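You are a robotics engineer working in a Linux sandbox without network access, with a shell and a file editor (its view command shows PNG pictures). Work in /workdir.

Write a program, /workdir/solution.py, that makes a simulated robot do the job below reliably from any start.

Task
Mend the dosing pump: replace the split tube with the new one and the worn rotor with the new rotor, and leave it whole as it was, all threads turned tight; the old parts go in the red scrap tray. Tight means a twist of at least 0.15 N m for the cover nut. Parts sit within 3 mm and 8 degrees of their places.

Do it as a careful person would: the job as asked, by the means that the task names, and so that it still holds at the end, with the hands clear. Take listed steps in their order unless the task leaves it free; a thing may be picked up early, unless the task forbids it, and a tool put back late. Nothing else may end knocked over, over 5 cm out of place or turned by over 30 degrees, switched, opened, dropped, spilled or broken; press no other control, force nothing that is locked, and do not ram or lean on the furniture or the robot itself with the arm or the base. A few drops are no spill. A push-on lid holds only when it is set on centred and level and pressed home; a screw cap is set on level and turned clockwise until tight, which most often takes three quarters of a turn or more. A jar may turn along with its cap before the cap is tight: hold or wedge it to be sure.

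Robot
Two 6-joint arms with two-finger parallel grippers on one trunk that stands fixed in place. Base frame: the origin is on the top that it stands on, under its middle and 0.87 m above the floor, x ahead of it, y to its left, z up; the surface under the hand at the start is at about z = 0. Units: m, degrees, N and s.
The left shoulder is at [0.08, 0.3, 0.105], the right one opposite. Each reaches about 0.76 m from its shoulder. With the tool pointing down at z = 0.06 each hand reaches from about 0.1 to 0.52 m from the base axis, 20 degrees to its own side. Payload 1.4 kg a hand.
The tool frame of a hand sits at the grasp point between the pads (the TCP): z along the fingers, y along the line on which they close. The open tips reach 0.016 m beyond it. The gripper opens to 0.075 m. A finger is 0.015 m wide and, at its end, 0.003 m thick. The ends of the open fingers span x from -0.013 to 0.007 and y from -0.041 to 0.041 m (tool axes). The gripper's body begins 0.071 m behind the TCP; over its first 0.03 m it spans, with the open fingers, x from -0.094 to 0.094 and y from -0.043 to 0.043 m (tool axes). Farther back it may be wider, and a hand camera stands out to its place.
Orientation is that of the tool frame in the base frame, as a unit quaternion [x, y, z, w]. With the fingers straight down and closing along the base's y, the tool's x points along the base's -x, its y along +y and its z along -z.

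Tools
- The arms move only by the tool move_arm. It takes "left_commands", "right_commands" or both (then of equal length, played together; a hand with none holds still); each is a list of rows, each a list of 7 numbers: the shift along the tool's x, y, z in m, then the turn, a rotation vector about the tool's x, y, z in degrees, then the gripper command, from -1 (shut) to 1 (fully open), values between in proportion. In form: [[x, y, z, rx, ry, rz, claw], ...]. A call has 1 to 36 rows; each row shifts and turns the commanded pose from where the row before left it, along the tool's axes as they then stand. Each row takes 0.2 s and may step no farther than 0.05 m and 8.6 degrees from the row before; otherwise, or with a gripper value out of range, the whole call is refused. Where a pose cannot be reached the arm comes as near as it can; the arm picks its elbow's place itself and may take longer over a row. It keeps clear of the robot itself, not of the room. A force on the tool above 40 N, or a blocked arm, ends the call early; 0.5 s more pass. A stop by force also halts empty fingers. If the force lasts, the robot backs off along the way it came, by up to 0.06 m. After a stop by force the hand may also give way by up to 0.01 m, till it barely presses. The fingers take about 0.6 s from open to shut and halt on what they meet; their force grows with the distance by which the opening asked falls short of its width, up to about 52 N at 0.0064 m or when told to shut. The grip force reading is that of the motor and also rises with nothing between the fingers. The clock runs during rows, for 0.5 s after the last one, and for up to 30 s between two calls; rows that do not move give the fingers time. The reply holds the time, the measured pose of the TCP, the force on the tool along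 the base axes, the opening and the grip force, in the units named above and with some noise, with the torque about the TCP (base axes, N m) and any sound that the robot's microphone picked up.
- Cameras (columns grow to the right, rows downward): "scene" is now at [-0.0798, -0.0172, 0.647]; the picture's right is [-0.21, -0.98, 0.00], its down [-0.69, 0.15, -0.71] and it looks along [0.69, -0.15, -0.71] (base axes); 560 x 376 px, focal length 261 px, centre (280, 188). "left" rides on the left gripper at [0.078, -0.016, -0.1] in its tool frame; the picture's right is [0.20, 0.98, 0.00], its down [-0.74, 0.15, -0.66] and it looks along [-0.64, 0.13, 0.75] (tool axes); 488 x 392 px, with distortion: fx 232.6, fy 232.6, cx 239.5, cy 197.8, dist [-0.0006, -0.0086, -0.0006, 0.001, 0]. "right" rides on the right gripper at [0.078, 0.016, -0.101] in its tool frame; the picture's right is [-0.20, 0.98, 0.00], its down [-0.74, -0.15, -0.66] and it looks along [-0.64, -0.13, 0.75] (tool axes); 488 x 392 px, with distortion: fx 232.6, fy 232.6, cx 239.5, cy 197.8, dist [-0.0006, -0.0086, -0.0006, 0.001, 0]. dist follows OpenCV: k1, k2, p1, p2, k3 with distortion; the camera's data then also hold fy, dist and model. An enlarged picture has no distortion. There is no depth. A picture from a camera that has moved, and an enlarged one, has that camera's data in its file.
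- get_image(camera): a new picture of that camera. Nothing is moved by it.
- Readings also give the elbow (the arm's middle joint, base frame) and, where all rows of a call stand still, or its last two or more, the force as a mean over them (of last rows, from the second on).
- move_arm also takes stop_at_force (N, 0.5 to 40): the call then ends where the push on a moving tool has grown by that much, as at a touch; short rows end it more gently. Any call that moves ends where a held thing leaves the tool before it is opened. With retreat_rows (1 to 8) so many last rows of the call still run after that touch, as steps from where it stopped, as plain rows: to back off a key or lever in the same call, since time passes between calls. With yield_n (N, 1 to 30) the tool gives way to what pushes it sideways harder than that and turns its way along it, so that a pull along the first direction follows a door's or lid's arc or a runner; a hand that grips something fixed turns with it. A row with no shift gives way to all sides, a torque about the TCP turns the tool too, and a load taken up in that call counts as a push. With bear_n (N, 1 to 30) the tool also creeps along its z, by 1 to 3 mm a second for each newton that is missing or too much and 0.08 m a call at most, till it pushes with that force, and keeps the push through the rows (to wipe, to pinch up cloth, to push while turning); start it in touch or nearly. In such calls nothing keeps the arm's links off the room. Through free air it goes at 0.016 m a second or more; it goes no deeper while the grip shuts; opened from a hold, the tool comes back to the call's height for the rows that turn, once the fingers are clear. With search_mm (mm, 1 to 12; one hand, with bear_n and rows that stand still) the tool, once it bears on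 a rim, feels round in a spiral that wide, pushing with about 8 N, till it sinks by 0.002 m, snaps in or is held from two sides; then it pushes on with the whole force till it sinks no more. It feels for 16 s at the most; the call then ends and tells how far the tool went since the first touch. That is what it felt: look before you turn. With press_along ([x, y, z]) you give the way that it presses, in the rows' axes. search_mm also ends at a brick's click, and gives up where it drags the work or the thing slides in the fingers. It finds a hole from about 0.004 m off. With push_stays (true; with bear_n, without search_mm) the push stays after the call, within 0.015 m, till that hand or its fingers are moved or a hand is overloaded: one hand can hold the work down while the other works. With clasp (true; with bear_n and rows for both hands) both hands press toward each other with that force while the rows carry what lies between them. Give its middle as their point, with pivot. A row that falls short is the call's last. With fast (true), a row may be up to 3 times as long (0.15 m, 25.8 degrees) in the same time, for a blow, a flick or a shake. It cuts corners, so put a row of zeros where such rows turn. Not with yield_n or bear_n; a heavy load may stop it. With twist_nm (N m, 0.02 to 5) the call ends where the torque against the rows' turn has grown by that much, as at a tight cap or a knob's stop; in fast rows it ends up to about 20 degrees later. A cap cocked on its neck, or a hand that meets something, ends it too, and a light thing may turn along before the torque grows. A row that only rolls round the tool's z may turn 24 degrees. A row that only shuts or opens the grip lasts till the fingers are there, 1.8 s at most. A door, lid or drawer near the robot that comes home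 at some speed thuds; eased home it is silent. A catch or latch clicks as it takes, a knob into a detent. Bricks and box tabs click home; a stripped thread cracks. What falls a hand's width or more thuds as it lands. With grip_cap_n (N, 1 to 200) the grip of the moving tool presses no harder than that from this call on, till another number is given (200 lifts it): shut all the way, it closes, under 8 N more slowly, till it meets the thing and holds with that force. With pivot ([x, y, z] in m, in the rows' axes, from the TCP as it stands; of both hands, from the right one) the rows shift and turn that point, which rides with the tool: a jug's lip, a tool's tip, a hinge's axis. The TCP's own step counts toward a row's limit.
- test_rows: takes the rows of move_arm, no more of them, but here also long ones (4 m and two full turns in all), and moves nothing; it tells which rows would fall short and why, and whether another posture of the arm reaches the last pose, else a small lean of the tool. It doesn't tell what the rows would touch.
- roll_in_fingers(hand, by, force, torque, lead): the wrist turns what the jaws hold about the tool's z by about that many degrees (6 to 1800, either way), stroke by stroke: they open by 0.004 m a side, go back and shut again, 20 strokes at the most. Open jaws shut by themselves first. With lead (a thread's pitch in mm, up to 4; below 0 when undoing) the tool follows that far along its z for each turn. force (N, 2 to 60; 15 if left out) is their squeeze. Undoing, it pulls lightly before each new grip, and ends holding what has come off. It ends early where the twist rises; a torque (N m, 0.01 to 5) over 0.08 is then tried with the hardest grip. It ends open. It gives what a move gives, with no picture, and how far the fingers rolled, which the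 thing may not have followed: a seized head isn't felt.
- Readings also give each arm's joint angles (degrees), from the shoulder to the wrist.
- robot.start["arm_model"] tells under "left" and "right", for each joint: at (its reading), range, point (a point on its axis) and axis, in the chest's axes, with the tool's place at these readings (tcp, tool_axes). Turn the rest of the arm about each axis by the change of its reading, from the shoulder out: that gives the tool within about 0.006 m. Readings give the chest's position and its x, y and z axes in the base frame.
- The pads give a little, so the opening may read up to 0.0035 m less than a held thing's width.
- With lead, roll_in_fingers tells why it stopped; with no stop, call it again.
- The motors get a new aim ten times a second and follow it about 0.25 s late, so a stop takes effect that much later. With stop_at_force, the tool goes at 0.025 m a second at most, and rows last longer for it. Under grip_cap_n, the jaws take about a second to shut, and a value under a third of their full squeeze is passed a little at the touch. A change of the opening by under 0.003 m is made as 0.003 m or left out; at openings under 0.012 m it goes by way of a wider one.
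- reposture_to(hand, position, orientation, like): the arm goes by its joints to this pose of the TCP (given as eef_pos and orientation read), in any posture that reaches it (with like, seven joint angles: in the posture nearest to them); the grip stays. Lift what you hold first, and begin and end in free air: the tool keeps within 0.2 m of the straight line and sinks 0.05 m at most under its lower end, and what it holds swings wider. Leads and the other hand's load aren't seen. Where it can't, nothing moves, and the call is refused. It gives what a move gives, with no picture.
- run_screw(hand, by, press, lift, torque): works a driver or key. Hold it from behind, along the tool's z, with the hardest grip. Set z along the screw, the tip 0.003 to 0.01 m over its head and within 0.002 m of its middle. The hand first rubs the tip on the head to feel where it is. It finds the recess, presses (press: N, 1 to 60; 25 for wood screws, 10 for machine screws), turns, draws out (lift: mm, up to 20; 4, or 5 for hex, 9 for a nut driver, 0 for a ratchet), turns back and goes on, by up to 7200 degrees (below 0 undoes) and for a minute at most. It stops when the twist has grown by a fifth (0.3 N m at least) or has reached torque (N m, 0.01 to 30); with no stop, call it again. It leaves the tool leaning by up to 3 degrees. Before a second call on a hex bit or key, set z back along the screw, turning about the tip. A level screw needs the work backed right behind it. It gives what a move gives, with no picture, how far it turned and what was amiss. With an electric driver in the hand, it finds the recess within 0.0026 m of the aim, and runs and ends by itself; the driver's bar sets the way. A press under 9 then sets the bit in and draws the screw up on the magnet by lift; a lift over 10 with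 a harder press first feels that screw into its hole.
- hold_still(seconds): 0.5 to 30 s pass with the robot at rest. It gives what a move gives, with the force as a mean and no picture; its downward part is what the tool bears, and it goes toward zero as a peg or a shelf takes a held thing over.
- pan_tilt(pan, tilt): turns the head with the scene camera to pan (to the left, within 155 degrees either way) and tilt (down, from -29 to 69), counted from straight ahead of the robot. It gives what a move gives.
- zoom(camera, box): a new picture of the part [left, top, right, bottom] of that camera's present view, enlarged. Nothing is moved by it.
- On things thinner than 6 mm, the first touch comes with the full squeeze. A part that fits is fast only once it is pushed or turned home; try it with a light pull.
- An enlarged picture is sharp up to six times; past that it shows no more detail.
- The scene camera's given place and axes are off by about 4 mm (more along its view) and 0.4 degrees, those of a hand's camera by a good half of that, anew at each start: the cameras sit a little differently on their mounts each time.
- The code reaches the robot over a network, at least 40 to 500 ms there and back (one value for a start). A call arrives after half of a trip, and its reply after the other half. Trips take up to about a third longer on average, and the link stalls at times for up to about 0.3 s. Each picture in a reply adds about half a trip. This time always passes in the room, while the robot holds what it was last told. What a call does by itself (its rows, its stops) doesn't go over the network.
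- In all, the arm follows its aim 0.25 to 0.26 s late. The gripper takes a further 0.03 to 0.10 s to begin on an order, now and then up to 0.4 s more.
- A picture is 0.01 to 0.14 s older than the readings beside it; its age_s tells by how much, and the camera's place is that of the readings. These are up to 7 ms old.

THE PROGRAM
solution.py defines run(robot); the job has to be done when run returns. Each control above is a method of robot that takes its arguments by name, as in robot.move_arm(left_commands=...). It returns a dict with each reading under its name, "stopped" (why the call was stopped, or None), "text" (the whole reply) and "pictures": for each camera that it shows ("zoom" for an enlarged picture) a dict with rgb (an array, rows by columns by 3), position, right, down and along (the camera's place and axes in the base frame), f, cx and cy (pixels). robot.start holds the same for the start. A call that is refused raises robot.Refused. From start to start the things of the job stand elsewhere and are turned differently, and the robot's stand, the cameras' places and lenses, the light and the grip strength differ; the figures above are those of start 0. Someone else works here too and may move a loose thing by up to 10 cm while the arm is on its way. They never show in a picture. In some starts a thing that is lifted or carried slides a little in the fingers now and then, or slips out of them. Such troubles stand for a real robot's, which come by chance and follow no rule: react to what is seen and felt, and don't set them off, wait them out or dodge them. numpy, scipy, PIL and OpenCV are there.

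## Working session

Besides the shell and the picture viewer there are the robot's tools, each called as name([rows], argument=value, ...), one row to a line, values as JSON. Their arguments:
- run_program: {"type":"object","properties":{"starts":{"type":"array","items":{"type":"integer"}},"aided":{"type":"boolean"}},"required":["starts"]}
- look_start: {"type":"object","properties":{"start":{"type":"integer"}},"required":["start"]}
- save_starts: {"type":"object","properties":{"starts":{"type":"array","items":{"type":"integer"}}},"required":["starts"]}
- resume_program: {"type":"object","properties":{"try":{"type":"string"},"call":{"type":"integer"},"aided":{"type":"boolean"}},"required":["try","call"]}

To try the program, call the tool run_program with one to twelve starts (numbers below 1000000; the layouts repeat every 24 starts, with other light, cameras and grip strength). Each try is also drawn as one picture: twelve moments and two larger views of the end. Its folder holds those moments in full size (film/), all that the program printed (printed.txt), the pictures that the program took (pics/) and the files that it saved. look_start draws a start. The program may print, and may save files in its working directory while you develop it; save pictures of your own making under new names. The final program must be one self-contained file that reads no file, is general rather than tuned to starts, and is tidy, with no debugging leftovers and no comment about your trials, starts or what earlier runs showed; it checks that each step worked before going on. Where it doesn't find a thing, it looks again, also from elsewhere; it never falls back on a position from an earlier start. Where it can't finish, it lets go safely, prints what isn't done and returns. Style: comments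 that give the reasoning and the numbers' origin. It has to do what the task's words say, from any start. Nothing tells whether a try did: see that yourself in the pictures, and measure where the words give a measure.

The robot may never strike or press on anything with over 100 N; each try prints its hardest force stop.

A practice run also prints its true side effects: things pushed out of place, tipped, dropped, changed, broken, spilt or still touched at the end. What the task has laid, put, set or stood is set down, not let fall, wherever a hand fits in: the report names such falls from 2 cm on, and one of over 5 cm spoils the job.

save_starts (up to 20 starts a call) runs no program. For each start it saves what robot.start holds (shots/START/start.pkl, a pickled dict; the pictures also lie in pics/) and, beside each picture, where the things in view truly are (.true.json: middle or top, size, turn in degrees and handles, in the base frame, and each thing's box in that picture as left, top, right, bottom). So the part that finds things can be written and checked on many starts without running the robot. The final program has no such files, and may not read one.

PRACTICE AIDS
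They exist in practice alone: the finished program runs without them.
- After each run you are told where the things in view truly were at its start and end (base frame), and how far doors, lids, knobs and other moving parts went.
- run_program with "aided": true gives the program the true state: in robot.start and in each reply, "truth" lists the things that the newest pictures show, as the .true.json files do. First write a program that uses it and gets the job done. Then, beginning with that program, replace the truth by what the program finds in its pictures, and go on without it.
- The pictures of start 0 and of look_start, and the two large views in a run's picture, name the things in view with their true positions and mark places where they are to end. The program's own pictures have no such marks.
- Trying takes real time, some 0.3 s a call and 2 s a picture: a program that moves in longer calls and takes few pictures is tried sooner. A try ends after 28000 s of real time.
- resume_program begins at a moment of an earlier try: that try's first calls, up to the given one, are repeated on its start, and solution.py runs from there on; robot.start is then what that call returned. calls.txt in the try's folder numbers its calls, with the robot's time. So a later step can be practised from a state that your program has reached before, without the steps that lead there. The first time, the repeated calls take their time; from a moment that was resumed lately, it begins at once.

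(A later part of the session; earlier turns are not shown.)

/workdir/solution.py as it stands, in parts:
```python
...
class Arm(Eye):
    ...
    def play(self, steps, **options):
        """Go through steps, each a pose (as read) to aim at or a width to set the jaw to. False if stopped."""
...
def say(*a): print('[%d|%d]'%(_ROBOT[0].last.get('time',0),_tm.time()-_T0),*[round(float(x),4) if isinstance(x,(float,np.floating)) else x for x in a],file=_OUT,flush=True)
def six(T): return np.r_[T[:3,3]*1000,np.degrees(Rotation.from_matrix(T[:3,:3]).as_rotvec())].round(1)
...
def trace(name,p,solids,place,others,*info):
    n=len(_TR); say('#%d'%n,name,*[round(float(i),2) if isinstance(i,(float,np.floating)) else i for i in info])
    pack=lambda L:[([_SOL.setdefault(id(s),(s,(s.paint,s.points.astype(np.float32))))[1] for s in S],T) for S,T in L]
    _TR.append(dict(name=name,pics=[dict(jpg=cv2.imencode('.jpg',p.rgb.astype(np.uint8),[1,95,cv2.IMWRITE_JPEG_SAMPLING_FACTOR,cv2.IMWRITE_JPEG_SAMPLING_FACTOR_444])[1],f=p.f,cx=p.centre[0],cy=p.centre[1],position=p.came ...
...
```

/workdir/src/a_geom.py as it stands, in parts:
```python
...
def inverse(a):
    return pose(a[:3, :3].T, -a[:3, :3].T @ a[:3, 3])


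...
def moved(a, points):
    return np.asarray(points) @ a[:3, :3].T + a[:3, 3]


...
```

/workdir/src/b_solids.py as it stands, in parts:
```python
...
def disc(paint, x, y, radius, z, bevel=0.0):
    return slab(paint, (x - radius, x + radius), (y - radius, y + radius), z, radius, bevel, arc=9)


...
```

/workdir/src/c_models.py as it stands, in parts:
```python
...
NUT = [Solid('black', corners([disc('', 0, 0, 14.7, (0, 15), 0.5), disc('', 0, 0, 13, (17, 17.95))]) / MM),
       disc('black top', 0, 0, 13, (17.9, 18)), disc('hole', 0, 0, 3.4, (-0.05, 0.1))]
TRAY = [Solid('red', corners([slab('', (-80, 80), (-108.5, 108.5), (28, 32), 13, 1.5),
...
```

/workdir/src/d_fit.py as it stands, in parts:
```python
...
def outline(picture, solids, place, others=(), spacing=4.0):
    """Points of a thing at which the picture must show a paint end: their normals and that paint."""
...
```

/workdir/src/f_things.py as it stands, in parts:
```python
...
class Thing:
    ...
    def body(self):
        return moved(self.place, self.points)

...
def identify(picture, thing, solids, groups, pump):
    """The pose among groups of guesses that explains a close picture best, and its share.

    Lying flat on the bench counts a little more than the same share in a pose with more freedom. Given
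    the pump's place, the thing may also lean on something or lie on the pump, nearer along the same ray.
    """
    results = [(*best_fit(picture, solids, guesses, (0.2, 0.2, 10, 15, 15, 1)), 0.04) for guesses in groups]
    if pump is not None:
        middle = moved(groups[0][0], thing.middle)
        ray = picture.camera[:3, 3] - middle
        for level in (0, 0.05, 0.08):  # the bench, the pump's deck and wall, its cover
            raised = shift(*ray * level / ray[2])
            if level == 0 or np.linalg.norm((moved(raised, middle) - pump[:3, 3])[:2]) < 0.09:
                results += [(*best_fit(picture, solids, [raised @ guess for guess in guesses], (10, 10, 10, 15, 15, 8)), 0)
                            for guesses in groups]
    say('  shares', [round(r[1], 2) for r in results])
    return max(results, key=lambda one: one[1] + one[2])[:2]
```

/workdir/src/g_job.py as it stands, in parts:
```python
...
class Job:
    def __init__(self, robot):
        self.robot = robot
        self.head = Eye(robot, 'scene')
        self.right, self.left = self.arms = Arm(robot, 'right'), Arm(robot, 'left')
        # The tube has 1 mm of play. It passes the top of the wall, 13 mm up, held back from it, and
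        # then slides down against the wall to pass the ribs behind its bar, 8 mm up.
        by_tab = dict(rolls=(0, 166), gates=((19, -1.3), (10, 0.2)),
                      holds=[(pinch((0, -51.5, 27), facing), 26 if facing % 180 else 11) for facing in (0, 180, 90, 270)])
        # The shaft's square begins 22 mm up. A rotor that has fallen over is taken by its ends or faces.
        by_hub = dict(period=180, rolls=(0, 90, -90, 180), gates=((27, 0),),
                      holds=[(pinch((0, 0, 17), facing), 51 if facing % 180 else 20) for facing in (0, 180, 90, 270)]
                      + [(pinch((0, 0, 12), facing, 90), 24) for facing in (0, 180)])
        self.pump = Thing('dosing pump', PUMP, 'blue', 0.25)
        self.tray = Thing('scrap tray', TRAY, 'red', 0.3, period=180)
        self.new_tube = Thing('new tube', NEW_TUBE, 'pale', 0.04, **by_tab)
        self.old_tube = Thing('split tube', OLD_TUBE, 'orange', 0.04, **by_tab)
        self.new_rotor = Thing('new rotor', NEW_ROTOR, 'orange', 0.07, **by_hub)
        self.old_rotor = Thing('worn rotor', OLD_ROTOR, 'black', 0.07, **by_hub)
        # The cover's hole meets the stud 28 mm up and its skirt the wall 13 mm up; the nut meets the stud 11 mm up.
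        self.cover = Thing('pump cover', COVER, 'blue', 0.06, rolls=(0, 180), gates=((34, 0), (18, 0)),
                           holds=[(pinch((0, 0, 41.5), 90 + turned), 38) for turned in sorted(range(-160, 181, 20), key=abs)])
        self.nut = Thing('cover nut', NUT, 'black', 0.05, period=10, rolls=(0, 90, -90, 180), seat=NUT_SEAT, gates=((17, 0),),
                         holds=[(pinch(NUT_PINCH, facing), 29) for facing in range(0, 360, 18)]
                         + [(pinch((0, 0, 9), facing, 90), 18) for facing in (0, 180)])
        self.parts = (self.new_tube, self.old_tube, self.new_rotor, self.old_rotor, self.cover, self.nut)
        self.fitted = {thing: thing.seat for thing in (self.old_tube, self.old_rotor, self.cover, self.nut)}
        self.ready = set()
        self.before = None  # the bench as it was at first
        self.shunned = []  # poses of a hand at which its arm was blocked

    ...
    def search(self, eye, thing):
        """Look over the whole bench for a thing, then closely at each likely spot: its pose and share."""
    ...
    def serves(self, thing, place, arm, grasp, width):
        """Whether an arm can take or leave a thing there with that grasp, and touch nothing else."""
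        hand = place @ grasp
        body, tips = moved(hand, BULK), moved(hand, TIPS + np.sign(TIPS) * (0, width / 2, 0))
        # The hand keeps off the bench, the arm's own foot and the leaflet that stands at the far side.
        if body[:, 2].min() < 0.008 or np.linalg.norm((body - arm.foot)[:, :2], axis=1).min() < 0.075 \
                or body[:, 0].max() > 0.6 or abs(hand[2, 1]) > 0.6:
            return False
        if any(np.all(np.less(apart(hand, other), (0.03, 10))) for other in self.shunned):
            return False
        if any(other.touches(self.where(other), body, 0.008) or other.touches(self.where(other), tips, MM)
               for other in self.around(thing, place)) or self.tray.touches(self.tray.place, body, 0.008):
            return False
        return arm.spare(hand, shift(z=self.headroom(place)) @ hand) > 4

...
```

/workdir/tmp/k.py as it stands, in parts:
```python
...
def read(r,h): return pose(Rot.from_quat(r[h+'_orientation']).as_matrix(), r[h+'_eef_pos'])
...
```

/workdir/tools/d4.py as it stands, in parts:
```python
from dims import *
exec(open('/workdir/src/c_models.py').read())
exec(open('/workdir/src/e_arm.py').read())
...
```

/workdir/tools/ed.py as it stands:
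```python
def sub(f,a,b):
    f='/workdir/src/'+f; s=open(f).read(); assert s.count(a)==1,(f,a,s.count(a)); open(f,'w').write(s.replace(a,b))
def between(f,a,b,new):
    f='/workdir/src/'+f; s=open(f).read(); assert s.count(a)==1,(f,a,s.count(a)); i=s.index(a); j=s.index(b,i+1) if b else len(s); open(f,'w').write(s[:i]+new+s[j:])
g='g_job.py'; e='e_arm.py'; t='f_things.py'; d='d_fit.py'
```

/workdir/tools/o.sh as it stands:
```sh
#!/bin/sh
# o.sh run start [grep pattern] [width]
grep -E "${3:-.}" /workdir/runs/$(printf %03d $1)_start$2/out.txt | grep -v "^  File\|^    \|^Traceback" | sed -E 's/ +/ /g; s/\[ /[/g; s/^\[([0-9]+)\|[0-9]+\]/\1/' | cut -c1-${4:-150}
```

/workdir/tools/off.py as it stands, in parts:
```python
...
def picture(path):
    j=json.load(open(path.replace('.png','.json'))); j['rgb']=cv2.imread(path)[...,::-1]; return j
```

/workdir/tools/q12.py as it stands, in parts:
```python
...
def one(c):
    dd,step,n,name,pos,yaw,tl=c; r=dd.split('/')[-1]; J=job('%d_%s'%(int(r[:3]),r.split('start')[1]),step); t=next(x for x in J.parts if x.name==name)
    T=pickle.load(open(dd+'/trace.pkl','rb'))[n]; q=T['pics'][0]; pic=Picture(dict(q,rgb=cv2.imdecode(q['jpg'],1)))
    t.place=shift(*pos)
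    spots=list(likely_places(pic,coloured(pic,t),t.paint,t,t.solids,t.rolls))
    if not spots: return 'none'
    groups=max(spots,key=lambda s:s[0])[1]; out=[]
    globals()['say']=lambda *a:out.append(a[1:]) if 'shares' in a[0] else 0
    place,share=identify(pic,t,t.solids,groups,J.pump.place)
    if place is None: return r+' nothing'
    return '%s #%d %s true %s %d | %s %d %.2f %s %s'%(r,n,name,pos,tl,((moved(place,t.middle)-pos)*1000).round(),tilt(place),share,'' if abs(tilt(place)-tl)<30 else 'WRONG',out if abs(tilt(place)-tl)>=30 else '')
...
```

View /workdir/tmp/m.png

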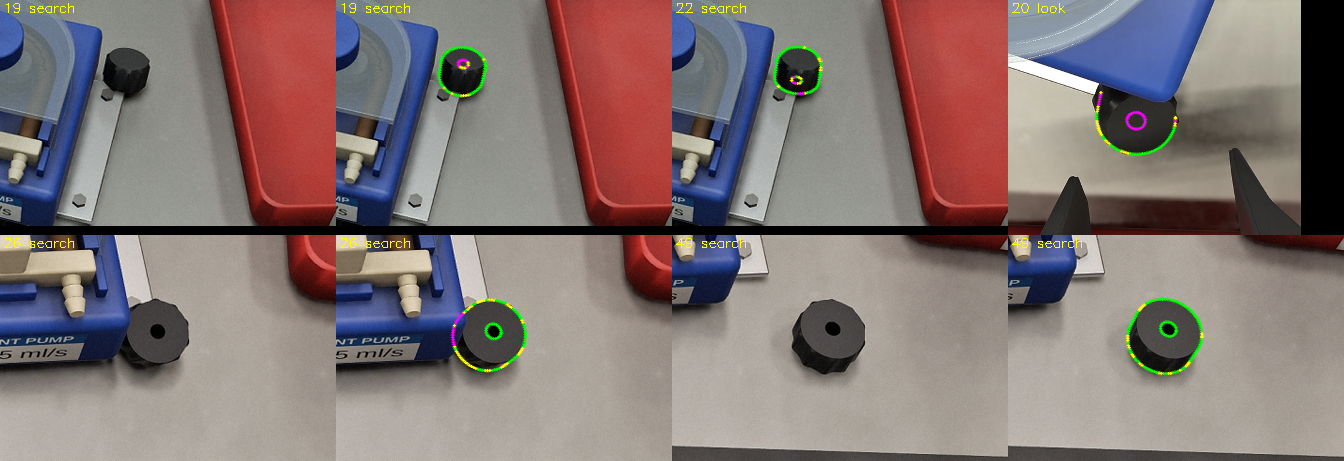

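```bash
cd /workdir/tools; python3 - <<'P'
from ed import *
sub('c_models.py',"""       disc('black top', 0, 0, 13, (17.9, 18)), disc('hole', 0, 0, 3.4, (-0.05, 0.1))]""","""       disc('black face', 0, 0, 13, (17.9, 18)), disc('black face', 0, 0, 13.5, (-0.03, 0.1)),
       disc('hole', 0, 0, 3.4, (-0.06, 0.1))]""")
sub(t,"""    return max(results, key=lambda one: one[1] + one[2])[:2]""","""    return max(results, key=lambda one: (one[1] + one[2] - 0.3) * (one[1] and len(outline(picture, solids, inverse(picture.camera) @ one[0])[0])))[:2]""")
P
sed -i "s/if 'shares' in a\[0\] else 0/if 1 else 0/; s/^    globals()\['say'\]=/    sys.modules['off'].say=/" q12.py; OMP_NUM_THREADS=1 timeout 560 python3 q12.py "cover nut" | cut -c1-200
```

```text
024_start100 #14 cover nut true [ 0.341 -0.123  0.009] 0 | [ 2. -5.  2.] 0 0.79  
024_start103 #15 cover nut true [ 0.316 -0.201  0.041] 0 | [ -1. -10.  -9.] 99 0.47 WRONG [([0.39, 0.41, 0.4, 0.31, 0.4, 0.47, 0.5, 0.39],)]
024_start106 #16 cover nut true [ 0.473 -0.184  0.009] 180 | [-9.  2.  2.] 179 0.75  
024_start106 #29 cover nut true [ 0.467 -0.118  0.014] 90 | [-9.  1.  3.] 89 0.86  
024_start73 #19 cover nut true [ 0.415 -0.141  0.009] 180 | [ 7. 12.  2.] 179 0.80  
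024_start74 #14 cover nut true [ 0.334 -0.385  0.014] 90 | [-11.   3.   3.] 90 0.89  
024_start74 #24 cover nut true [ 0.296 -0.31   0.009] 0 | [-10.   3.   2.] 0 0.89  
024_start99 #17 cover nut true [ 0.384 -0.3    0.013] 0 | [ 9. -6.  4.] 1 0.87  
026_start102 #14 cover nut true [ 0.322 -0.397  0.009] 0 | [15. 68.  8.] 89 0.39 WRONG [([0.34, 0.39, 0.39, 0.33, 0.35, 0.4, 0.38, 0.32],)]
026_start103 #14 cover nut true [ 0.328 -0.127  0.009] 180 | [-8. -6.  2.] 179 0.80  
026_start103 #23 cover nut true [ 0.351 -0.158  0.014] 90 | [-9. -6.  3.] 90 0.95  
026_start103 #31 cover nut true [ 0.346 -0.164  0.009] 0 | [-9. -6.  2.] 0 0.95  
026_start104 #102 cover nut true [ 0.28  -0.227  0.009] 0 | [5. 6. 2.] 2 0.90  
026_start105 #14 cover nut true [ 0.357 -0.147  0.009] 180 | [2. 5. 2.] 179 0.72  
026_start105 #26 cover nut true [ 0.359 -0.112  0.014] 90 | [3. 5. 3.] 90 0.87  
026_start105 #34 cover nut true [ 0.399 -0.137  0.009] 0 | [4. 4. 2.] 0 0.90  
026_start106 #16 cover nut true [ 0.546 -0.159  0.009] 180 | [-9.  1.  2.] 179 0.92  
026_start106 #24 cover nut true [ 0.559 -0.161  0.014] 90 | [-11.   1.   3.] 89 0.87  
026_start106 #44 cover nut true [ 0.535 -0.139  0.009] 0 | [-9.  0.  2.] 0 0.92  
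026_start107 #14 cover nut true [ 0.227 -0.157  0.014] 158 | [ 0. -5. -2.] 92 0.48 WRONG [([0.4, 0.41, 0.45, 0.34, 0.44, 0.48, 0.5, 0.4],)]
026_start107 #26 cover nut true [ 0.226 -0.157  0.014] 160 | [-4. -2.  2.] 163 0.47  
026_start107 #49 cover nut true [ 0.199 -0.184  0.009] 180 | [-2. -2.  2.] 179 0.63  
026_start73 #19 cover nut true [ 0.406 -0.111  0.013] 18 | [ 3. 13.  6.] 86 0.74 WRONG [([0.62, 0.68, 0.73, 0.63, 0.71, 0.74, 0.74, 0.67, 0.45, 0.54, 0.58, 0.4, 0.39, 0.5, 0.53, 0.43],)]
026_start98 #14 cover nut true [ 0.32  -0.317  0.014] 90 | [10.  9. -7.] 90 0.91  
026_start98 #25 cover nut true [ 0.32  -0.316  0.014] 90 | [ 9. 10. -5.] 89 0.92  
026_start98 #35 cover nut true [ 0.314 -0.336  0.009] 0 | [ 5. 14. -0.] 175 0.71 WRONG [([0.75, 0.59, 0.66, 0.51, 0.81, 0.65, 0.71, 0.71],)]
026_start99 #17 cover nut true [ 0.381 -0.305  0.013] 0 | [ 9. -7.  4.] 1 0.86  
```

```bash
cd /workdir/tools; python3 - <<'P'
from ed import *
sub('c_models.py',"""       disc('black face', 0, 0, 13, (17.9, 18)), disc('black face', 0, 0, 13.5, (-0.03, 0.1)),
       disc('hole', 0, 0, 3.4, (-0.06, 0.1))]""","""       disc('black top', 0, 0, 13, (17.9, 18)), disc('hole', 0, 0, 3.4, (-0.05, 0.1))]""")
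sub(t,"""    return max(results, key=lambda one: (one[1] + one[2] - 0.3) * (one[1] and len(outline(picture, solids, inverse(picture.camera) @ one[0])[0])))[:2]""","""    return max(results, key=lambda one: one[1] + one[2])[:2]""")
sub(g,"dict(rolls=(0, 166), gates","dict(gates")
sub(g,"0.06, rolls=(0, 180), gates","0.06, gates")
sub(g,"""        if body[:, 2].min() < 0.008 or""","""        if body[:, 2].min() < min(0, moved(place, thing.points)[:, 2].min()) + 0.008 or""")
P
cd ..; for s in 106 99 102 104; do echo "== $s"; tools/o.sh 26 $s "INJECT|LOST|MISSED|CRASH|plan|call .*(STOP st|reach)" 170 | grep -v "torque grew" | sed -E 's/ \[[0-9, ]+\] / /; s/< move.*//' | head -24; done; grep -h "^\[.*real" runs/026_*/out.txt
```

```text
== 106
235 plan cover nut right -182 12 16 0.029 [485. -130. 0. 0. 0. -70.6] True
235 INJECT cover nut 20 24
243 LOST cover nut ([0.546, -0.159, 0.009], 121.0, 180)
243 MISSED cover nut check_load < carry < set_down 
246 call 154 move_arm right hand out of reach, approached as far as the arm can: row 7 (row 7: joint 4 at its end (1 is at the shoulder); short by 0.007 m and 0.0 degrees
253 plan cover nut right 54 24 48 0.029 [541.4 -154.9 19.4 -111.8 25.6 -16.6] True
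309 MISSED cover nut set_upright < take_off ([0.559, -0.161, 0.014], -23.0, 90)
319 plan cover nut right -126 47 47 0.029 [531. -298.9 14.7 4. -122.3 -122.7] False
342 call 217 move_arm STOP stopped in row 2 (right hand): the force on the tool passed its limit at 40 N (the readings are from after the stop); the commanded pose is now
343 MISSED None reach_round 
353 plan cover nut right -108 39 39 0.029 [516.4 -216.4 14.7 6.2 -119.5 -123.2] False
405 plan cover nut right 72 16 16 0.029 [516.5 -221.4 14.7 8. -119.9 -123.1] False
454 plan cover nut right 72 39 32 0.029 [535.1 -128.4 5.4 -1.5 -33. -167.6] True
497 MISSED cover nut sight < set_down 
505 plan cover nut right 0 24 24 0.029 [482.5 -130. 0.1 0. 0. 2.5] True
562 plan pump cover right 70 30 30 0.038 [543.3 -214. 0. 0. 0. -70.4] True
603 plan worn rotor right -180 18 18 0.02 [396.3 -241.4 3.6 0.2 0.1 89.6] True
656 plan split tube right 90 6 7 0.026 [334.6 -276.1 1.5 -2.1 1.4 179.2] True
697 plan new tube left 0 18 18 0.011 [392.5 -23.6 45.6 0.1 0.2 -70.4] True
736 INJECT new tube 4 21
739 LOST new tube ([0.353, 0.2, 0.021], 44.0, 0)
739 MISSED new tube check_load < carry < lower_in < insert 
745 plan new tube left 0 12 12 0.011 [392.5 -23.6 45.6 0.1 0.2 -70.4] True
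837 plan new rotor left -180 18 18 0.02 [392.5 -23.6 45.6 0.2 -0.1 109.6] True
== 99
190 INJECT cover nut 12 27
196 plan cover nut right -122 7 4 0.029 [302.5 -190. 0. -0. -0. -93.3] True
202 LOST cover nut ([0.381, -0.305, 0.013], 23.0, 0)
202 MISSED cover nut check_load < carry < set_down 
213 plan cover nut right 0 1 0 0.029 [290. -245. 0. 0. 0. 0.8] True
255 plan pump cover right -110 0 0 0.038 [233. -172.3 0. -0. -0. -93. ] True
289 plan worn rotor right -180 6 6 0.02 [507.1 -288.9 8.8 -0.3 0. 88.8] True
310 INJECT worn rotor 13 28
315 LOST worn rotor ([0.434, -0.16, 0.012], -172.0, 0)
315 MISSED worn rotor check_load < carry < set_down < <lambda> 
320 plan worn rotor right 0 0 0 0.02 [507.1 -288.9 8.8 -0.3 0.1 100.6] True
379 plan split tube right -180 0 1 0.011 [399. -303.4 10.3 -1.1 -0.3 88.7] True
395 INJECT split tube 24 28
402 LOST split tube ([0.396, -0.276, 0.021], 99.0, 0)
402 MISSED split tube check_load < carry < set_down < <lambda> 
408 plan split tube right 0 1 1 0.011 [399.4 -307.2 10.3 -1.1 -0.1 101.7] True
612 plan new tube left 0 18 18 0.011 [375.9 -66. 52.1 0.1 -0.2 -93. ] True
645 INJECT new tube 12 21
650 LOST new tube ([0.38, 0.057, 0.038], -40.0, 24)
650 MISSED new tube check_load < carry < lower_in < insert 
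911 plan new tube left 90 30 36 0.026 [353.7 84.6 74.6 93.1 -42.8 -35.9] True
917 MISSED new tube sight < reach_round 
1207 plan new tube right -180 21 21 0.011 [326.2 170.5 51.2 111.1 128.2 22.3] False
1217 MISSED new tube sight < reach_round 
== 102
201 INJECT cover nut 21 28
211 plan cover nut right -122 11 4 0.029 [300. -240. 0. -0. -0. -117.8] True
219 LOST cover nut ([0.322, -0.397, 0.009], -30.0, 0)
219 MISSED cover nut check_load < carry < set_down 
231 plan cover nut right 0 0 0 0.029 [300. -242.5 0. 0. 0. 0.5] True
306 plan pump cover right -210 6 6 0.038 [218. -285.2 0. 0. 0. -87. ] True
339 INJECT pump cover 4 11
343 LOST pump cover ([0.302, -0.181, 0.026], -89.0, 4)
343 MISSED pump cover check_load < carry < set_down 
350 plan pump cover right 90 4 0 0.038 [215.5 -210.2 0. 0. 0. -87.1] True
409 plan worn rotor right -180 0 0 0.02 [507.4 -300.5 7.6 -0.2 -0.1 80.2] True
464 plan split tube right -180 0 1 0.011 [401.9 -279.6 1.6 0. 1.4 80.1] True
511 plan new tube left 0 12 12 0.011 [313. -64.9 48.6 0.2 -0.1 -87. ] True
595 plan new rotor left 0 18 18 0.02 [313. -64.9 48.6 0.2 -0.1 -87. ] True
678 plan pump cover right -210 6 6 0.038 [313. -64.9 48.6 0.2 -0.1 -87. ] True
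802 plan cover nut right 0 5 4 0.029 [312.8 -65. 93.6 0.2 -0.1 -67. ] True
== 104
182 plan cover nut right -125 12 4 0.029 [285. -220. 0. -0. -0. -108.] True
209 plan pump cover right -250 6 6 0.038 [455.7 -128.6 0. -0. -0. -108.6] True
234 INJECT pump cover 8 10
238 LOST pump cover ([0.43, -0.128, 0.023], -140.0, 0)
238 MISSED pump cover check_load < carry < set_down 
241 call 155 move_arm right hand out of reach, approached as far as the arm can: row 5 (row 5: joint 4 at its end (1 is at the shoulder); short by 0.007 m and 0.0 degrees
246 plan pump cover right 70 3 0 0.038 [447.1 -129. 0. -0. -0. -140.7] True
295 plan worn rotor right -180 6 6 0.02 [497.3 -289.7 5. -0.1 -0.3 100. ] True
312 INJECT worn rotor 9 11
316 LOST worn rotor ([0.281, -0.045, 0.058], -81.0, 0)
316 MISSED worn rotor check_load < take 
323 plan worn rotor right 0 0 0 0.02 [497.3 -289.7 5. 0.3 -0. -82.1] True
531 plan split tube right -180 0 1 0.011 [384.8 -291.3 3.3 1. 0.3 102.7] True
574 plan new tube left 90 18 18 0.026 [289.3 -40.7 46.1 0.1 -0. -78.6] True
605 INJECT new tube 6 8
608 LOST new tube ([0.416, 0.202, 0.021], -135.0, 0)
608 MISSED new tube check_load < take 
616 plan new tube left 90 18 18 0.026 [289.3 -40.7 46.1 0.1 -0. -78.6] True
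685 plan new rotor left 0 12 12 0.02 [289.3 -40.7 46.1 0.1 -0. -78.6] True
723 INJECT new rotor 2 7
726 LOST new rotor ([0.281, -0.045, 0.058], 99.0, 0)
726 MISSED new rotor check_load < sight_load < line_up < lower_in < insert 
735 plan new rotor right 0 5 6 0.02 [289.3 -40.7 46.1 -0. -0.1 101.4] True
830 plan pump cover right -250 6 6 0.038 [289.3 -40.7 46.1 0.1 -0. -78.6] True
[1192|2759] real 2759 cpu 471
[1078|1704] real 1704 cpu 90
[949|1837] real 1838 cpu 171
[1131|2681] real 2681 cpu 475
[1228|2703] real 2703 cpu 428
[1339|2241] real 2241 cpu 155
[779|1830] real 1831 cpu 346
[440|947] real 948 cpu 138
[886|1754] real 1754 cpu 149
[1107|2266] real 2266 cpu 265
[1074|2528] real 2529 cpu 394
[2517|6068] real 6068 cpu 2941
```

```bash
cd /workdir; cat > src/0_head.txt <<'P'
"""Mend the dosing pump: nut and cover off, worn rotor and split tube into the scrap tray, new tube and
rotor in, cover on, nut tight.

The arms' readings are off by millimetres and degrees, while the parts fit with about 1 mm of play.
So everything is measured against the things themselves: each has a model of a few convex solids,
whose outline is fitted to enlarged pictures. The head finds things on the bench; the camera on the
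working hand then sees the pump and the part in the fingers in one view, and the last millimetres go
by feel. Each step is checked by the grip's width, the arm's give or a new look, and what went wrong
is found again and taken anew.
"""

P
cat > tools/final.sh <<'P'
#!/bin/sh
cd /workdir
cat src/0_head.txt src/[a-z]_*.py | grep -vE '^\s*(say|trace|checkpoint)\(' > solution.py
python3 - <<'Q'
import ast,re,collections
s=open('solution.py').read(); t=ast.parse(s)
for i,l in enumerate(s.split('\n'),1):
    if len(l)>120: print('long',i,len(l))
loads=collections.Counter(n.id if isinstance(n,ast.Name) else n.attr for n in ast.walk(t) if isinstance(n,(ast.Name,ast.Attribute)) and isinstance(n.ctx,ast.Load))
for n in ast.walk(t):
    k=n.name if isinstance(n,(ast.FunctionDef,ast.ClassDef)) else n.attr if isinstance(n,ast.Attribute) and isinstance(n.ctx,ast.Store) else n.id if isinstance(n,ast.Name) and isinstance(n.ctx,ast.Store) else None
    if k and not loads[k] and k not in('_','run','__init__'): print('unused',k,n.lineno)
for f in ast.walk(t):
    if isinstance(f,ast.FunctionDef):
        L={n.id for n in ast.walk(f) if isinstance(n,ast.Name) and isinstance(n.ctx,ast.Load)}
        for k in {n.id for n in ast.walk(f) if isinstance(n,ast.Name) and isinstance(n.ctx,ast.Store)}|{a.arg for a in f.args.args}:
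            if k not in L and k not in('_','self'): print('unused local',f.name,k)
print(len(s.split('\n')),'lines',[w for w in('truth','say(','trace(','six(','open(','pickle') if w in s])
Q
P
chmod +x tools/final.sh; tools/final.sh
```

```text
long 647 124
long 767 125
long 788 123
long 827 123
long 878 122
long 891 126
long 892 126
long 1056 124
long 1083 152
long 1264 123
unused force 513
unused local search score
unused local facing lean
unused local start_thread goal
unused local start_thread lean
unused local turn_in lean
1501 lines []
```

```bash
cd /workdir; sed -n 700,1060p solution.py
```

```text
    def __init__(self, name, solids, paint, bulk, period=360, rolls=(0,), holds=(), seat=DECK, gates=()):
        self.name, self.solids, self.paint, self.bulk, self.period = name, solids, paint, bulk, period
        self.rolls, self.holds, self.seat, self.gates = rolls, holds, seat, np.array(gates) * MM
        self.points = corners(solids)
        self.middle = (self.points.min(0) + self.points.max(0)) / 2
        self.hull = Solid('', self.points / MM)
        self.place = None

    def body(self):
        return moved(self.place, self.points)

    def centre(self):
        return moved(self.place, self.middle)

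    def touches(self, place, points, margin):
        """Whether any of these points comes within a margin of the thing at that place."""
        points = moved(inverse(place), points)
        return self.hull.gap(points).min() < margin and any(solid.gap(points).min() < margin for solid in self.solids)

    def lying(self, attitude):
        """The pose that is turned like this one, with its middle over the origin and its lowest point level with it."""
        turned = pose(attitude[:3, :3])
        return shift(*-moved(turned, self.middle)[:2], -moved(turned, self.points)[:, 2].min()) @ turned


# The stretch of bench that the arms reach, seen from above in cells of 2.5 mm.
CELL = 0.0025
BENCH = np.stack(np.meshgrid(np.arange(0.08, 0.62, CELL), np.arange(-0.48, 0.48, CELL), indexing='ij'), -1)
OVERVIEW = [(x, y, 0) for x, y in product(BENCH[[0, -1], 0, 0], BENCH[0, [0, -1], 1])]


def from_above(picture, height):
    """The colour of each cell of the bench, true for what is at that height, and whether it is in view."""
    seen = moved(inverse(picture.camera), np.dstack([BENCH, np.full(BENCH.shape[:2], height)]))
    flat = picture.pixels(seen)
    return picture.colours(flat), np.all((flat > 0) & (flat < picture.size), axis=2) & (seen[..., 2] > 0)


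def bare_bench(picture):
    """Cells between the arms' feet that are even in colour, and not the dark board that carries the robot."""
    rgb, shown = from_above(picture, 0)
    logs = np.log(cv2.medianBlur(rgb.astype(np.uint8), 5).astype(np.float32) + 8)
    even = cv2.morphologyEx(logs, cv2.MORPH_GRADIENT, np.ones((3, 3), np.uint8)).max(2) < 0.15
    even &= shown & (np.abs(BENCH[..., 1]) < 0.36)
    light = logs.max(2)
    return np.uint8(even & (light > np.median(light[even & (BENCH[..., 0] > 0.25)]) - 0.4))


def covered(picture, points, margin):
    """The cells of the bench that lie behind these points in a picture, or within a margin of that."""
    eye = picture.camera[:3, 3]
    behind = eye + (points - eye) * eye[2] / (eye[2] - points[:, 2:])
    cells = np.zeros(BENCH.shape[:2], np.uint8)
    cv2.fillConvexPoly(cells, cv2.convexHull(np.int32((behind[:, 1::-1] - BENCH[0, 0, ::-1]) / CELL)), 1)
    return cv2.dilate(cells, np.ones((3, 3), np.uint8), iterations=int(margin / CELL))


def coloured(picture, thing):
    """How much each cell looks like a patch of the thing's paint."""
    rgb, shown = from_above(picture, thing.middle[2])
    tone, like = shade(thing.paint, cv2.GaussianBlur(rgb, (0, 0), 0.6))
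    side = int(thing.bulk / CELL) | 1
    return like * shown * ramp(tone - cv2.morphologyEx(tone, cv2.MORPH_OPEN, np.ones((side, side), np.uint8)), 0.1, 0.3)


def changed(picture, before, thing):
    """How much each cell differs from an earlier picture, apart from the exposure."""
    now, then = (np.log(cv2.GaussianBlur(from_above(one, thing.middle[2])[0], (0, 0), 0.6) + 8) for one in (picture, before))
    return ramp(np.abs(now - then - np.median(now - then, (0, 1))).max(2), 0.12, 0.25)


def likely_places(picture, patch, paint, thing, solids, rolls):
    """The spots where a patch has the shape of the thing's parts in that paint, the best first.

    Gives for each its score and, for each roll, the poses that would explain it.
    """
    half = int(np.linalg.norm(thing.points - thing.middle, axis=1).max() / CELL) + 6
    middle = np.array([*BENCH.mean((0, 1)), thing.middle[2]])
    cells = middle + CELL * np.array(list(product(range(-half, half + 1), range(-half, half + 1), [0])))
    rays = unit(moved(inverse(picture.camera), cells))
    kinds = [(roll, yaw) for roll in rolls for yaw in range(0, max(thing.period, 180 * (roll % 180 > 0)), 10)]
    poses = [shift(z=0.002) @ thing.lying(turn('z', yaw) @ turn('x', roll)) for roll, yaw in kinds]
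    overlap = []
    for place in poses:
        paints = first_hit([(solids, inverse(picture.camera) @ shift(*middle[:2]) @ place)], rays)[0]
        paints = paints.reshape(2 * half + 1, -1)
        shape = np.float32(np.char.startswith(paints, paint) & (paints != ''))
        near = cv2.dilate(np.float32(paints != ''), np.ones((9, 9)))
        both, found = (cv2.filter2D(np.float32(patch), -1, mask, borderType=cv2.BORDER_CONSTANT) for mask in (shape, near))
        overlap.append(both / (shape.sum() + found - both + 1))
    overlap = np.array(overlap)
    if thing.place is not None:  # what was moved or has fallen is seldom more than 20 cm from where it was
        overlap /= 1 + (np.linalg.norm(BENCH - thing.centre()[:2], axis=2) / 0.2) ** 4
    for _ in range(4):
        spot = BENCH[np.unravel_index(overlap.argmax(), overlap.shape)[1:]]
        close = np.linalg.norm(BENCH - spot, axis=2) < 0.6 * half * CELL
        scores, spots = overlap[:, close].max(1), BENCH[close][overlap[:, close].argmax(1)]
        if scores.max() < 0.08:
            return
        groups = [[k for k in np.argsort(-scores) if kinds[k][0] == roll] for roll in rolls]
        yield scores.max(), [[shift(*spots[k]) @ poses[k] for k in group if scores[k] > 0.8 * scores[group[0]]]
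                             for group in groups]
        overlap[:, close] = 0


def best_fit(picture, solids, guesses, spread):
    best = (None, 0.0)
    for guess in guesses:
        best = max(best, fit(picture, solids, guess, reach=0.015, spread=spread), key=lambda one: one[1])
        if best[1] > 0.75:
            break
    return best


def identify(picture, thing, solids, groups, pump):
    """The pose among groups of guesses that explains a close picture best, and its share.

    Lying flat on the bench counts a little more than the same share in a pose with more freedom. Given
    the pump's place, the thing may also lean on something or lie on the pump, nearer along the same ray.
    """
    results = [(*best_fit(picture, solids, guesses, (0.2, 0.2, 10, 15, 15, 1)), 0.04) for guesses in groups]
    if pump is not None:
        middle = moved(groups[0][0], thing.middle)
        ray = picture.camera[:3, 3] - middle
        for level in (0, 0.05, 0.08):  # the bench, the pump's deck and wall, its cover
            raised = shift(*ray * level / ray[2])
            if level == 0 or np.linalg.norm((moved(raised, middle) - pump[:3, 3])[:2]) < 0.09:
                results += [(*best_fit(picture, solids, [raised @ guess for guess in guesses], (10, 10, 10, 15, 15, 8)), 0)
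                            for guesses in groups]
    return max(results, key=lambda one: one[1] + one[2])[:2]


# ----------------------------------------------------------------------------------------------
# The job.
# ----------------------------------------------------------------------------------------------

class Missed(Exception):
    """A step went wrong in a way that a fresh look at that thing, if one is named, and a new try can mend."""

    def __init__(self, thing=None):
        super().__init__()
        self.thing = thing


PINCH = 0.008  # the pads hold a thing this far beyond the TCP
NUT_PINCH = (0, 0, 11)
STUD_TOP = 0.102
ABOVE_ALL = 0.12  # the whole pump is 0.109 high
LEANS = (0, 6, 12, 18, 24, 30, -8, -16)
TIPS = corners(fingers(0.02, '')[1:])  # the fingers open 10 mm to either side of what they take
TIPPED = 60  # a thing that is tilted less than this can be taken and put down as if it stood
# The reading of the twist includes about 0.1 N m of the wrist's friction, so this leaves twice the
# 0.15 N m that are asked for. From 0.65 N m on the whole pump would turn on the bench.
TIGHT = 0.45


def pinch(point, facing, roll=0):
    """A point of a thing (mm), with the y axis along which the fingers close on it."""
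    return shift(*np.array(point) * MM) @ turn('x', roll) @ turn('z', facing)


def grasp_of(thing, hold, lean, attitude=np.eye(4)):
    """The hand's pose in the frame of a thing that lies in this attitude; the tips stay 4 mm off the ground."""
    up = attitude[2, :3]
    if tilt(attitude) > TIPPED:
        lean += heading((up @ hold[:3, 2], -up @ hold[:3, 0]))
    grasp = hold @ turn('y', -lean) @ DOWN @ shift(z=-PINCH)
    return shift(*up * max(0.0, 0.004 + (thing.points @ up).min() - (moved(grasp, TIPS) @ up).min())) @ grasp


class Job:
    def __init__(self, robot):
        self.robot = robot
        self.head = Eye(robot, 'scene')
        self.right, self.left = self.arms = Arm(robot, 'right'), Arm(robot, 'left')
        # The tube has 1 mm of play. It passes the top of the wall, 13 mm up, held back from it, and
        # then slides down against the wall to pass the ribs behind its bar, 8 mm up.
        by_tab = dict(gates=((19, -1.3), (10, 0.2)),
                      holds=[(pinch((0, -51.5, 27), facing), 26 if facing % 180 else 11) for facing in (0, 180, 90, 270)])
        # The shaft's square begins 22 mm up. A rotor that has fallen over is taken by its ends or faces.
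        by_hub = dict(period=180, rolls=(0, 90, -90, 180), gates=((27, 0),),
                      holds=[(pinch((0, 0, 17), facing), 51 if facing % 180 else 20) for facing in (0, 180, 90, 270)]
                      + [(pinch((0, 0, 12), facing, 90), 24) for facing in (0, 180)])
        self.pump = Thing('dosing pump', PUMP, 'blue', 0.25)
        self.tray = Thing('scrap tray', TRAY, 'red', 0.3, period=180)
        self.new_tube = Thing('new tube', NEW_TUBE, 'pale', 0.04, **by_tab)
        self.old_tube = Thing('split tube', OLD_TUBE, 'orange', 0.04, **by_tab)
        self.new_rotor = Thing('new rotor', NEW_ROTOR, 'orange', 0.07, **by_hub)
        self.old_rotor = Thing('worn rotor', OLD_ROTOR, 'black', 0.07, **by_hub)
        # The cover's hole meets the stud 28 mm up and its skirt the wall 13 mm up; the nut meets the stud 11 mm up.
        self.cover = Thing('pump cover', COVER, 'blue', 0.06, gates=((34, 0), (18, 0)),
                           holds=[(pinch((0, 0, 41.5), 90 + turned), 38) for turned in sorted(range(-160, 181, 20), key=abs)])
        self.nut = Thing('cover nut', NUT, 'black', 0.05, period=10, rolls=(0, 90, -90, 180), seat=NUT_SEAT, gates=((17, 0),),
                         holds=[(pinch(NUT_PINCH, facing), 29) for facing in range(0, 360, 18)]
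                         + [(pinch((0, 0, 9), facing, 90), 18) for facing in (0, 180)])
        self.parts = (self.new_tube, self.old_tube, self.new_rotor, self.old_rotor, self.cover, self.nut)
        self.fitted = {thing: thing.seat for thing in (self.old_tube, self.old_rotor, self.cover, self.nut)}
        self.ready = set()
        self.before = None  # the bench as it was at first
        self.shunned = []  # poses of a hand at which its arm was blocked

    # Looking ----------------------------------------------------------------------------------

    def assembly(self, but=None):
        return PUMP + [solid for thing, seat in self.fitted.items() if thing is not but
                       for solid in placed(thing.solids, seat)]

    def holder(self, thing):
        return next((arm for arm in self.arms if arm.load is thing), None)

    def where(self, thing):
        arm = self.holder(thing)
        if arm:
            return arm.hand @ arm.hold
        return self.pump.place @ self.fitted[thing] if thing in self.fitted else thing.place

    def loose(self, *but):
        """The things that lie on the bench, as far as they have been found."""
        return [thing for thing in (self.pump, self.tray, *self.parts)
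                if thing.place is not None and thing not in (*self.fitted, *but) and not self.holder(thing)]

    def around(self, thing, place):
        """The other things that can hide or hinder one at a place; the tray's model is solid up to its rim."""
        return [other for other in (*self.loose(thing), *self.fitted)
                if other is not thing and not (other is self.tray and self.in_tray(thing, place))]

    def in_tray(self, thing, place):
        return np.all(np.abs(moved(inverse(self.tray.place) @ place, thing.points)[:, :2]) < TRAY_FLOOR + 0.01)

    def park(self, arm):
        """Beside the bench, out of the head's view and of the other arm's way."""
        facing = 40 * np.sign(arm.foot[1])
        rest = hand_at(arm.foot * (1, 1, 0) + moved(turn('z', facing), (0.26, 0, 0.16)), facing, 12)
        if apart(arm.hand, rest)[0] > 0.03:
            arm.travel(rest, ABOVE_ALL)

    def search(self, eye, thing):
        """Look over the whole bench for a thing, then closely at each likely spot: its pose and share."""
        solids = self.assembly() if thing is self.pump else thing.solids
        astray = thing in self.parts and thing.place is not None  # it may have fallen, and lie anyhow
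        rolls = thing.rolls if astray else (0,)
        overview = eye.photo(OVERVIEW, 0.03)
        spots = list(likely_places(overview, coloured(overview, thing), thing.paint, thing, solids, rolls))
        if astray and eye is self.head:
            spots += likely_places(overview, changed(overview, self.before, thing), '', thing, solids, rolls)
        # Old and new parts have the same shape, so a fit right where another part lies is taken for that one.
        taken = [other.centre() for other in self.loose(thing, self.tray, self.pump) if astray]
        best = (None, 0.0)
        for score, groups in sorted(spots, key=lambda one: -one[0]):
            close = eye.photo(moved(groups[0][0], thing.points), 0.03)
            place, share = identify(close, thing, solids, groups, self.pump.place if astray else None)
            if share > best[1] and all(np.linalg.norm(moved(place, thing.middle) - other) > 0.015 for other in taken):
                best = (place, share)
            if best[1] > CLEAR:
                break
        return best

    def find(self, thing):
        """Search with the head, then with each hand from its side of the bench, to see behind things."""
        for eye in (self.head, *self.arms):
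            for arm in self.arms:
                self.park(arm)
            if eye in self.arms:
                side = np.sign(eye.foot[1])
                eye.travel(eye.aloft(hand_at((0.38, 0.22 * side, 0), -75 * side), 0.17), ABOVE_ALL)
            place, share = self.search(eye, thing)
            if share > SEEN:
                thing.place = place
                return
        raise Trouble('the %s is not to be found' % thing.name)

    def sight_pump(self, arm, reach=0.004):
        """Learn from the pump where the hand truly is."""
        place, share = arm.look(self.assembly(), self.pump.place, arm.carried(), reach, (6, 6, 6, 15, 15, 15))
        if share < SEEN:
            raise Missed(self.pump)
        arm.is_at(self.pump.place @ inverse(place) @ arm.hand)

    def sight(self, arm, thing, reach=0.004):
        """Renew where a thing is for this hand."""
        if thing in self.fitted:
            return self.sight_pump(arm, reach)
        others = arm.carried() + [(other.solids, self.where(other)) for other in self.around(thing, thing.place)]
        place, share = arm.look(thing.solids, thing.place, others, reach, (2, 2, 8, 15, 15, 6))
        if share < SEEN:
            raise Missed(thing)
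        thing.place = place

    def sight_load(self, arm):
        """Renew how the thing sits in the fingers, as it may have slid."""
        self.check_load(arm)
        guess = arm.hand @ arm.hold
        place, share = arm.look(arm.load.solids, guess, [(self.assembly(), self.pump.place)], 0.004, (1, 1, 1, 2, 2, 2))
        if share > 0.45:
            arm.hold = inverse(arm.hand) @ place

    def check_seated(self, arm, thing):
        """Look at a fitted part by itself. If it isn't home, note how it sits and have it taken again."""
        self.sight_pump(arm)
        others = [(self.assembly(thing), self.pump.place)]
        place, share = arm.look(thing.solids, self.where(thing), others, 0.004, (0.5, 0.5, 2, 2, 2, 4))
        distance, angle = apart(self.where(thing), place)
        if share > SEEN and (distance > 0.003 or angle > 6):
            self.fitted[thing] = inverse(self.pump.place) @ place
            raise Missed()

    def get_ready(self, arm):
        """Clear the way for an arm; the first time, it also checks its camera and its readings."""
        self.park(self.left if arm is self.right else self.right)
        if arm in self.ready:
            return
        axis = self.pump.place[:3, 3]
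        for aside in (0, 35, -35):
            arm.travel(arm.aloft(hand_at(axis, arm.bearing(axis) + aside), 0.14), 0.135)
            if arm.calibrate():
                break
        self.sight_pump(arm, 0.03)
        self.ready.add(arm)

    # Planning ---------------------------------------------------------------------------------

    def attitude(self, thing):
        """How a thing is to be put down: upright, unless it is tipped over."""
        place = self.where(thing)
        return place if tilt(place) > TIPPED else turn('z', heading(place[:3, 0]))

    def free_spots(self, thing, near, attitude):
        """Places on the bare bench with room for a thing, turned any way about z, the best first."""
        for arm in self.arms:
            self.park(arm)
        overview = self.head.photo(OVERVIEW, 0.03)
        bare = bare_bench(overview)
        if thing in self.loose():
            bare |= covered(overview, thing.body(), 0.012)
        for other in self.loose(thing):
            bare &= 1 - covered(overview, other.body() * (1, 1, 0), 0)
        free = cv2.distanceTransform(np.pad(bare, 1), cv2.DIST_L2, 5)[1:-1, 1:-1] * CELL
        way = np.linalg.norm(BENCH - near[:2], axis=2)
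        spots = []
        for turned in range(-150, 181, 30):
            lying = thing.lying(turn('z', turned) @ attitude)
            shape = np.zeros((61, 61), np.uint8)
            cv2.fillConvexPoly(shape, cv2.convexHull(np.int32(moved(lying, thing.points)[:, 1::-1] / CELL + 30.5)), 1)
            room = cv2.erode(free, shape)
            # 3 cm all round is plenty, and wider stretches are better kept for what comes later.
            cost = np.maximum(6 * (0.03 - room), 0.7 * (room - 0.03)) + abs(turned) / 3000 + way / 3
            cost[room < 0.008] = np.inf
            for _ in range(12):
                if np.isfinite(cost.min()):
                    spot = BENCH[np.unravel_index(cost.argmin(), cost.shape)]
                    spots.append((cost.min(), shift(*spot) @ lying))
                    cost[np.linalg.norm(BENCH - spot, axis=2) < 0.04] = np.inf
        return [spot for _, spot in sorted(spots, key=lambda one: one[0])]

    def scrap_spots(self, thing):
        """Places on the scrap tray's floor, which is 4 mm up, those with most room round them first."""
        others = [moved(inverse(self.tray.place), other.body())[:, :2] for other in self.loose(thing, self.tray, self.pump)]
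        spots, lying = [], thing.lying(self.attitude(thing))
        for x, y, yaw in product((-0.03, 0, 0.03), np.arange(-0.075, 0.076, 0.015), range(0, 360, 30)):
            spot = shift(x, y, 0.004) @ turn('z', yaw) @ lying
            rim = cv2.convexHull(moved(spot, thing.points)[:, :2].astype(np.float32))
```

```bash
cd /workdir; python3 - <<'P'
import glob,re,numpy as np
S={}
for f in glob.glob('/workdir/runs/02[3-6]_*/out.txt'):
    for a in open(f):
        m=re.search(r'\] (seated \w+ \w+|pump|load \w+ \w+|sight \w+ \w+) ([01]\.\d+) \[(.*?)\]',a)
        if m: v=np.array(m[3].split(),float); S.setdefault(m[1],[]).append((float(m[2]),np.linalg.norm(v[:3]),np.linalg.norm(v[3:])))
for k,v in sorted(S.items()):
    v=np.array(v); print(k,len(v),np.sort(v[:,0])[:5].round(2),np.median(v[:,0]).round(2),*([np.sort(v[:,1])[-4:].round(1),np.sort(v[:,2])[-3:].round(1)] if 'seated' in k else []))
P
```

```text
load cover nut 89 [0.69 0.71 0.74 0.76 0.77] 0.89
load new rotor 83 [0.7  0.8  0.81 0.82 0.82] 0.87
load new tube 146 [0.73 0.73 0.73 0.74 0.74] 0.9
load pump cover 125 [0.68 0.69 0.7  0.7  0.7 ] 0.86
load split tube 24 [0.78 0.86 0.86 0.87 0.88] 0.9
load worn rotor 25 [0.85 0.88 0.89 0.89 0.9 ] 0.91
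pump 1183 [0.47 0.48 0.48 0.48 0.49] 0.84
seated cover nut 21 [0.68 0.68 0.69 0.7  0.7 ] 0.73 [1.3 1.3 1.4 1.5] [1.7 1.7 2. ]
seated new rotor 23 [0.68 0.7  0.71 0.72 0.72] 0.76 [1.4 2.1 2.6 3.4] [3.4 3.7 4.5]
seated new tube 25 [0.83 0.89 0.89 0.91 0.92] 0.93 [0.7 0.9 0.9 1. ] [0.5 0.5 0.7]
seated pump cover 21 [0.85 0.85 0.89 0.89 0.91] 0.94 [0.9 1.  1.3 1.3] [0.9 1.3 1.5]
sight cover nut 252 [0.   0.22 0.27 0.29 0.4 ] 0.76
sight new rotor 120 [0.06 0.09 0.11 0.35 0.64] 0.84
sight new tube 120 [0.13 0.14 0.16 0.18 0.27] 0.93
sight pump cover 107 [0.67 0.7  0.72 0.72 0.72] 0.89
sight scrap tray 49 [0.74 0.84 0.85 0.89 0.9 ] 0.96
sight split tube 48 [0.51 0.52 0.56 0.58 0.59] 0.73
sight worn rotor 40 [0.76 0.8  0.8  0.81 0.81] 0.87
```

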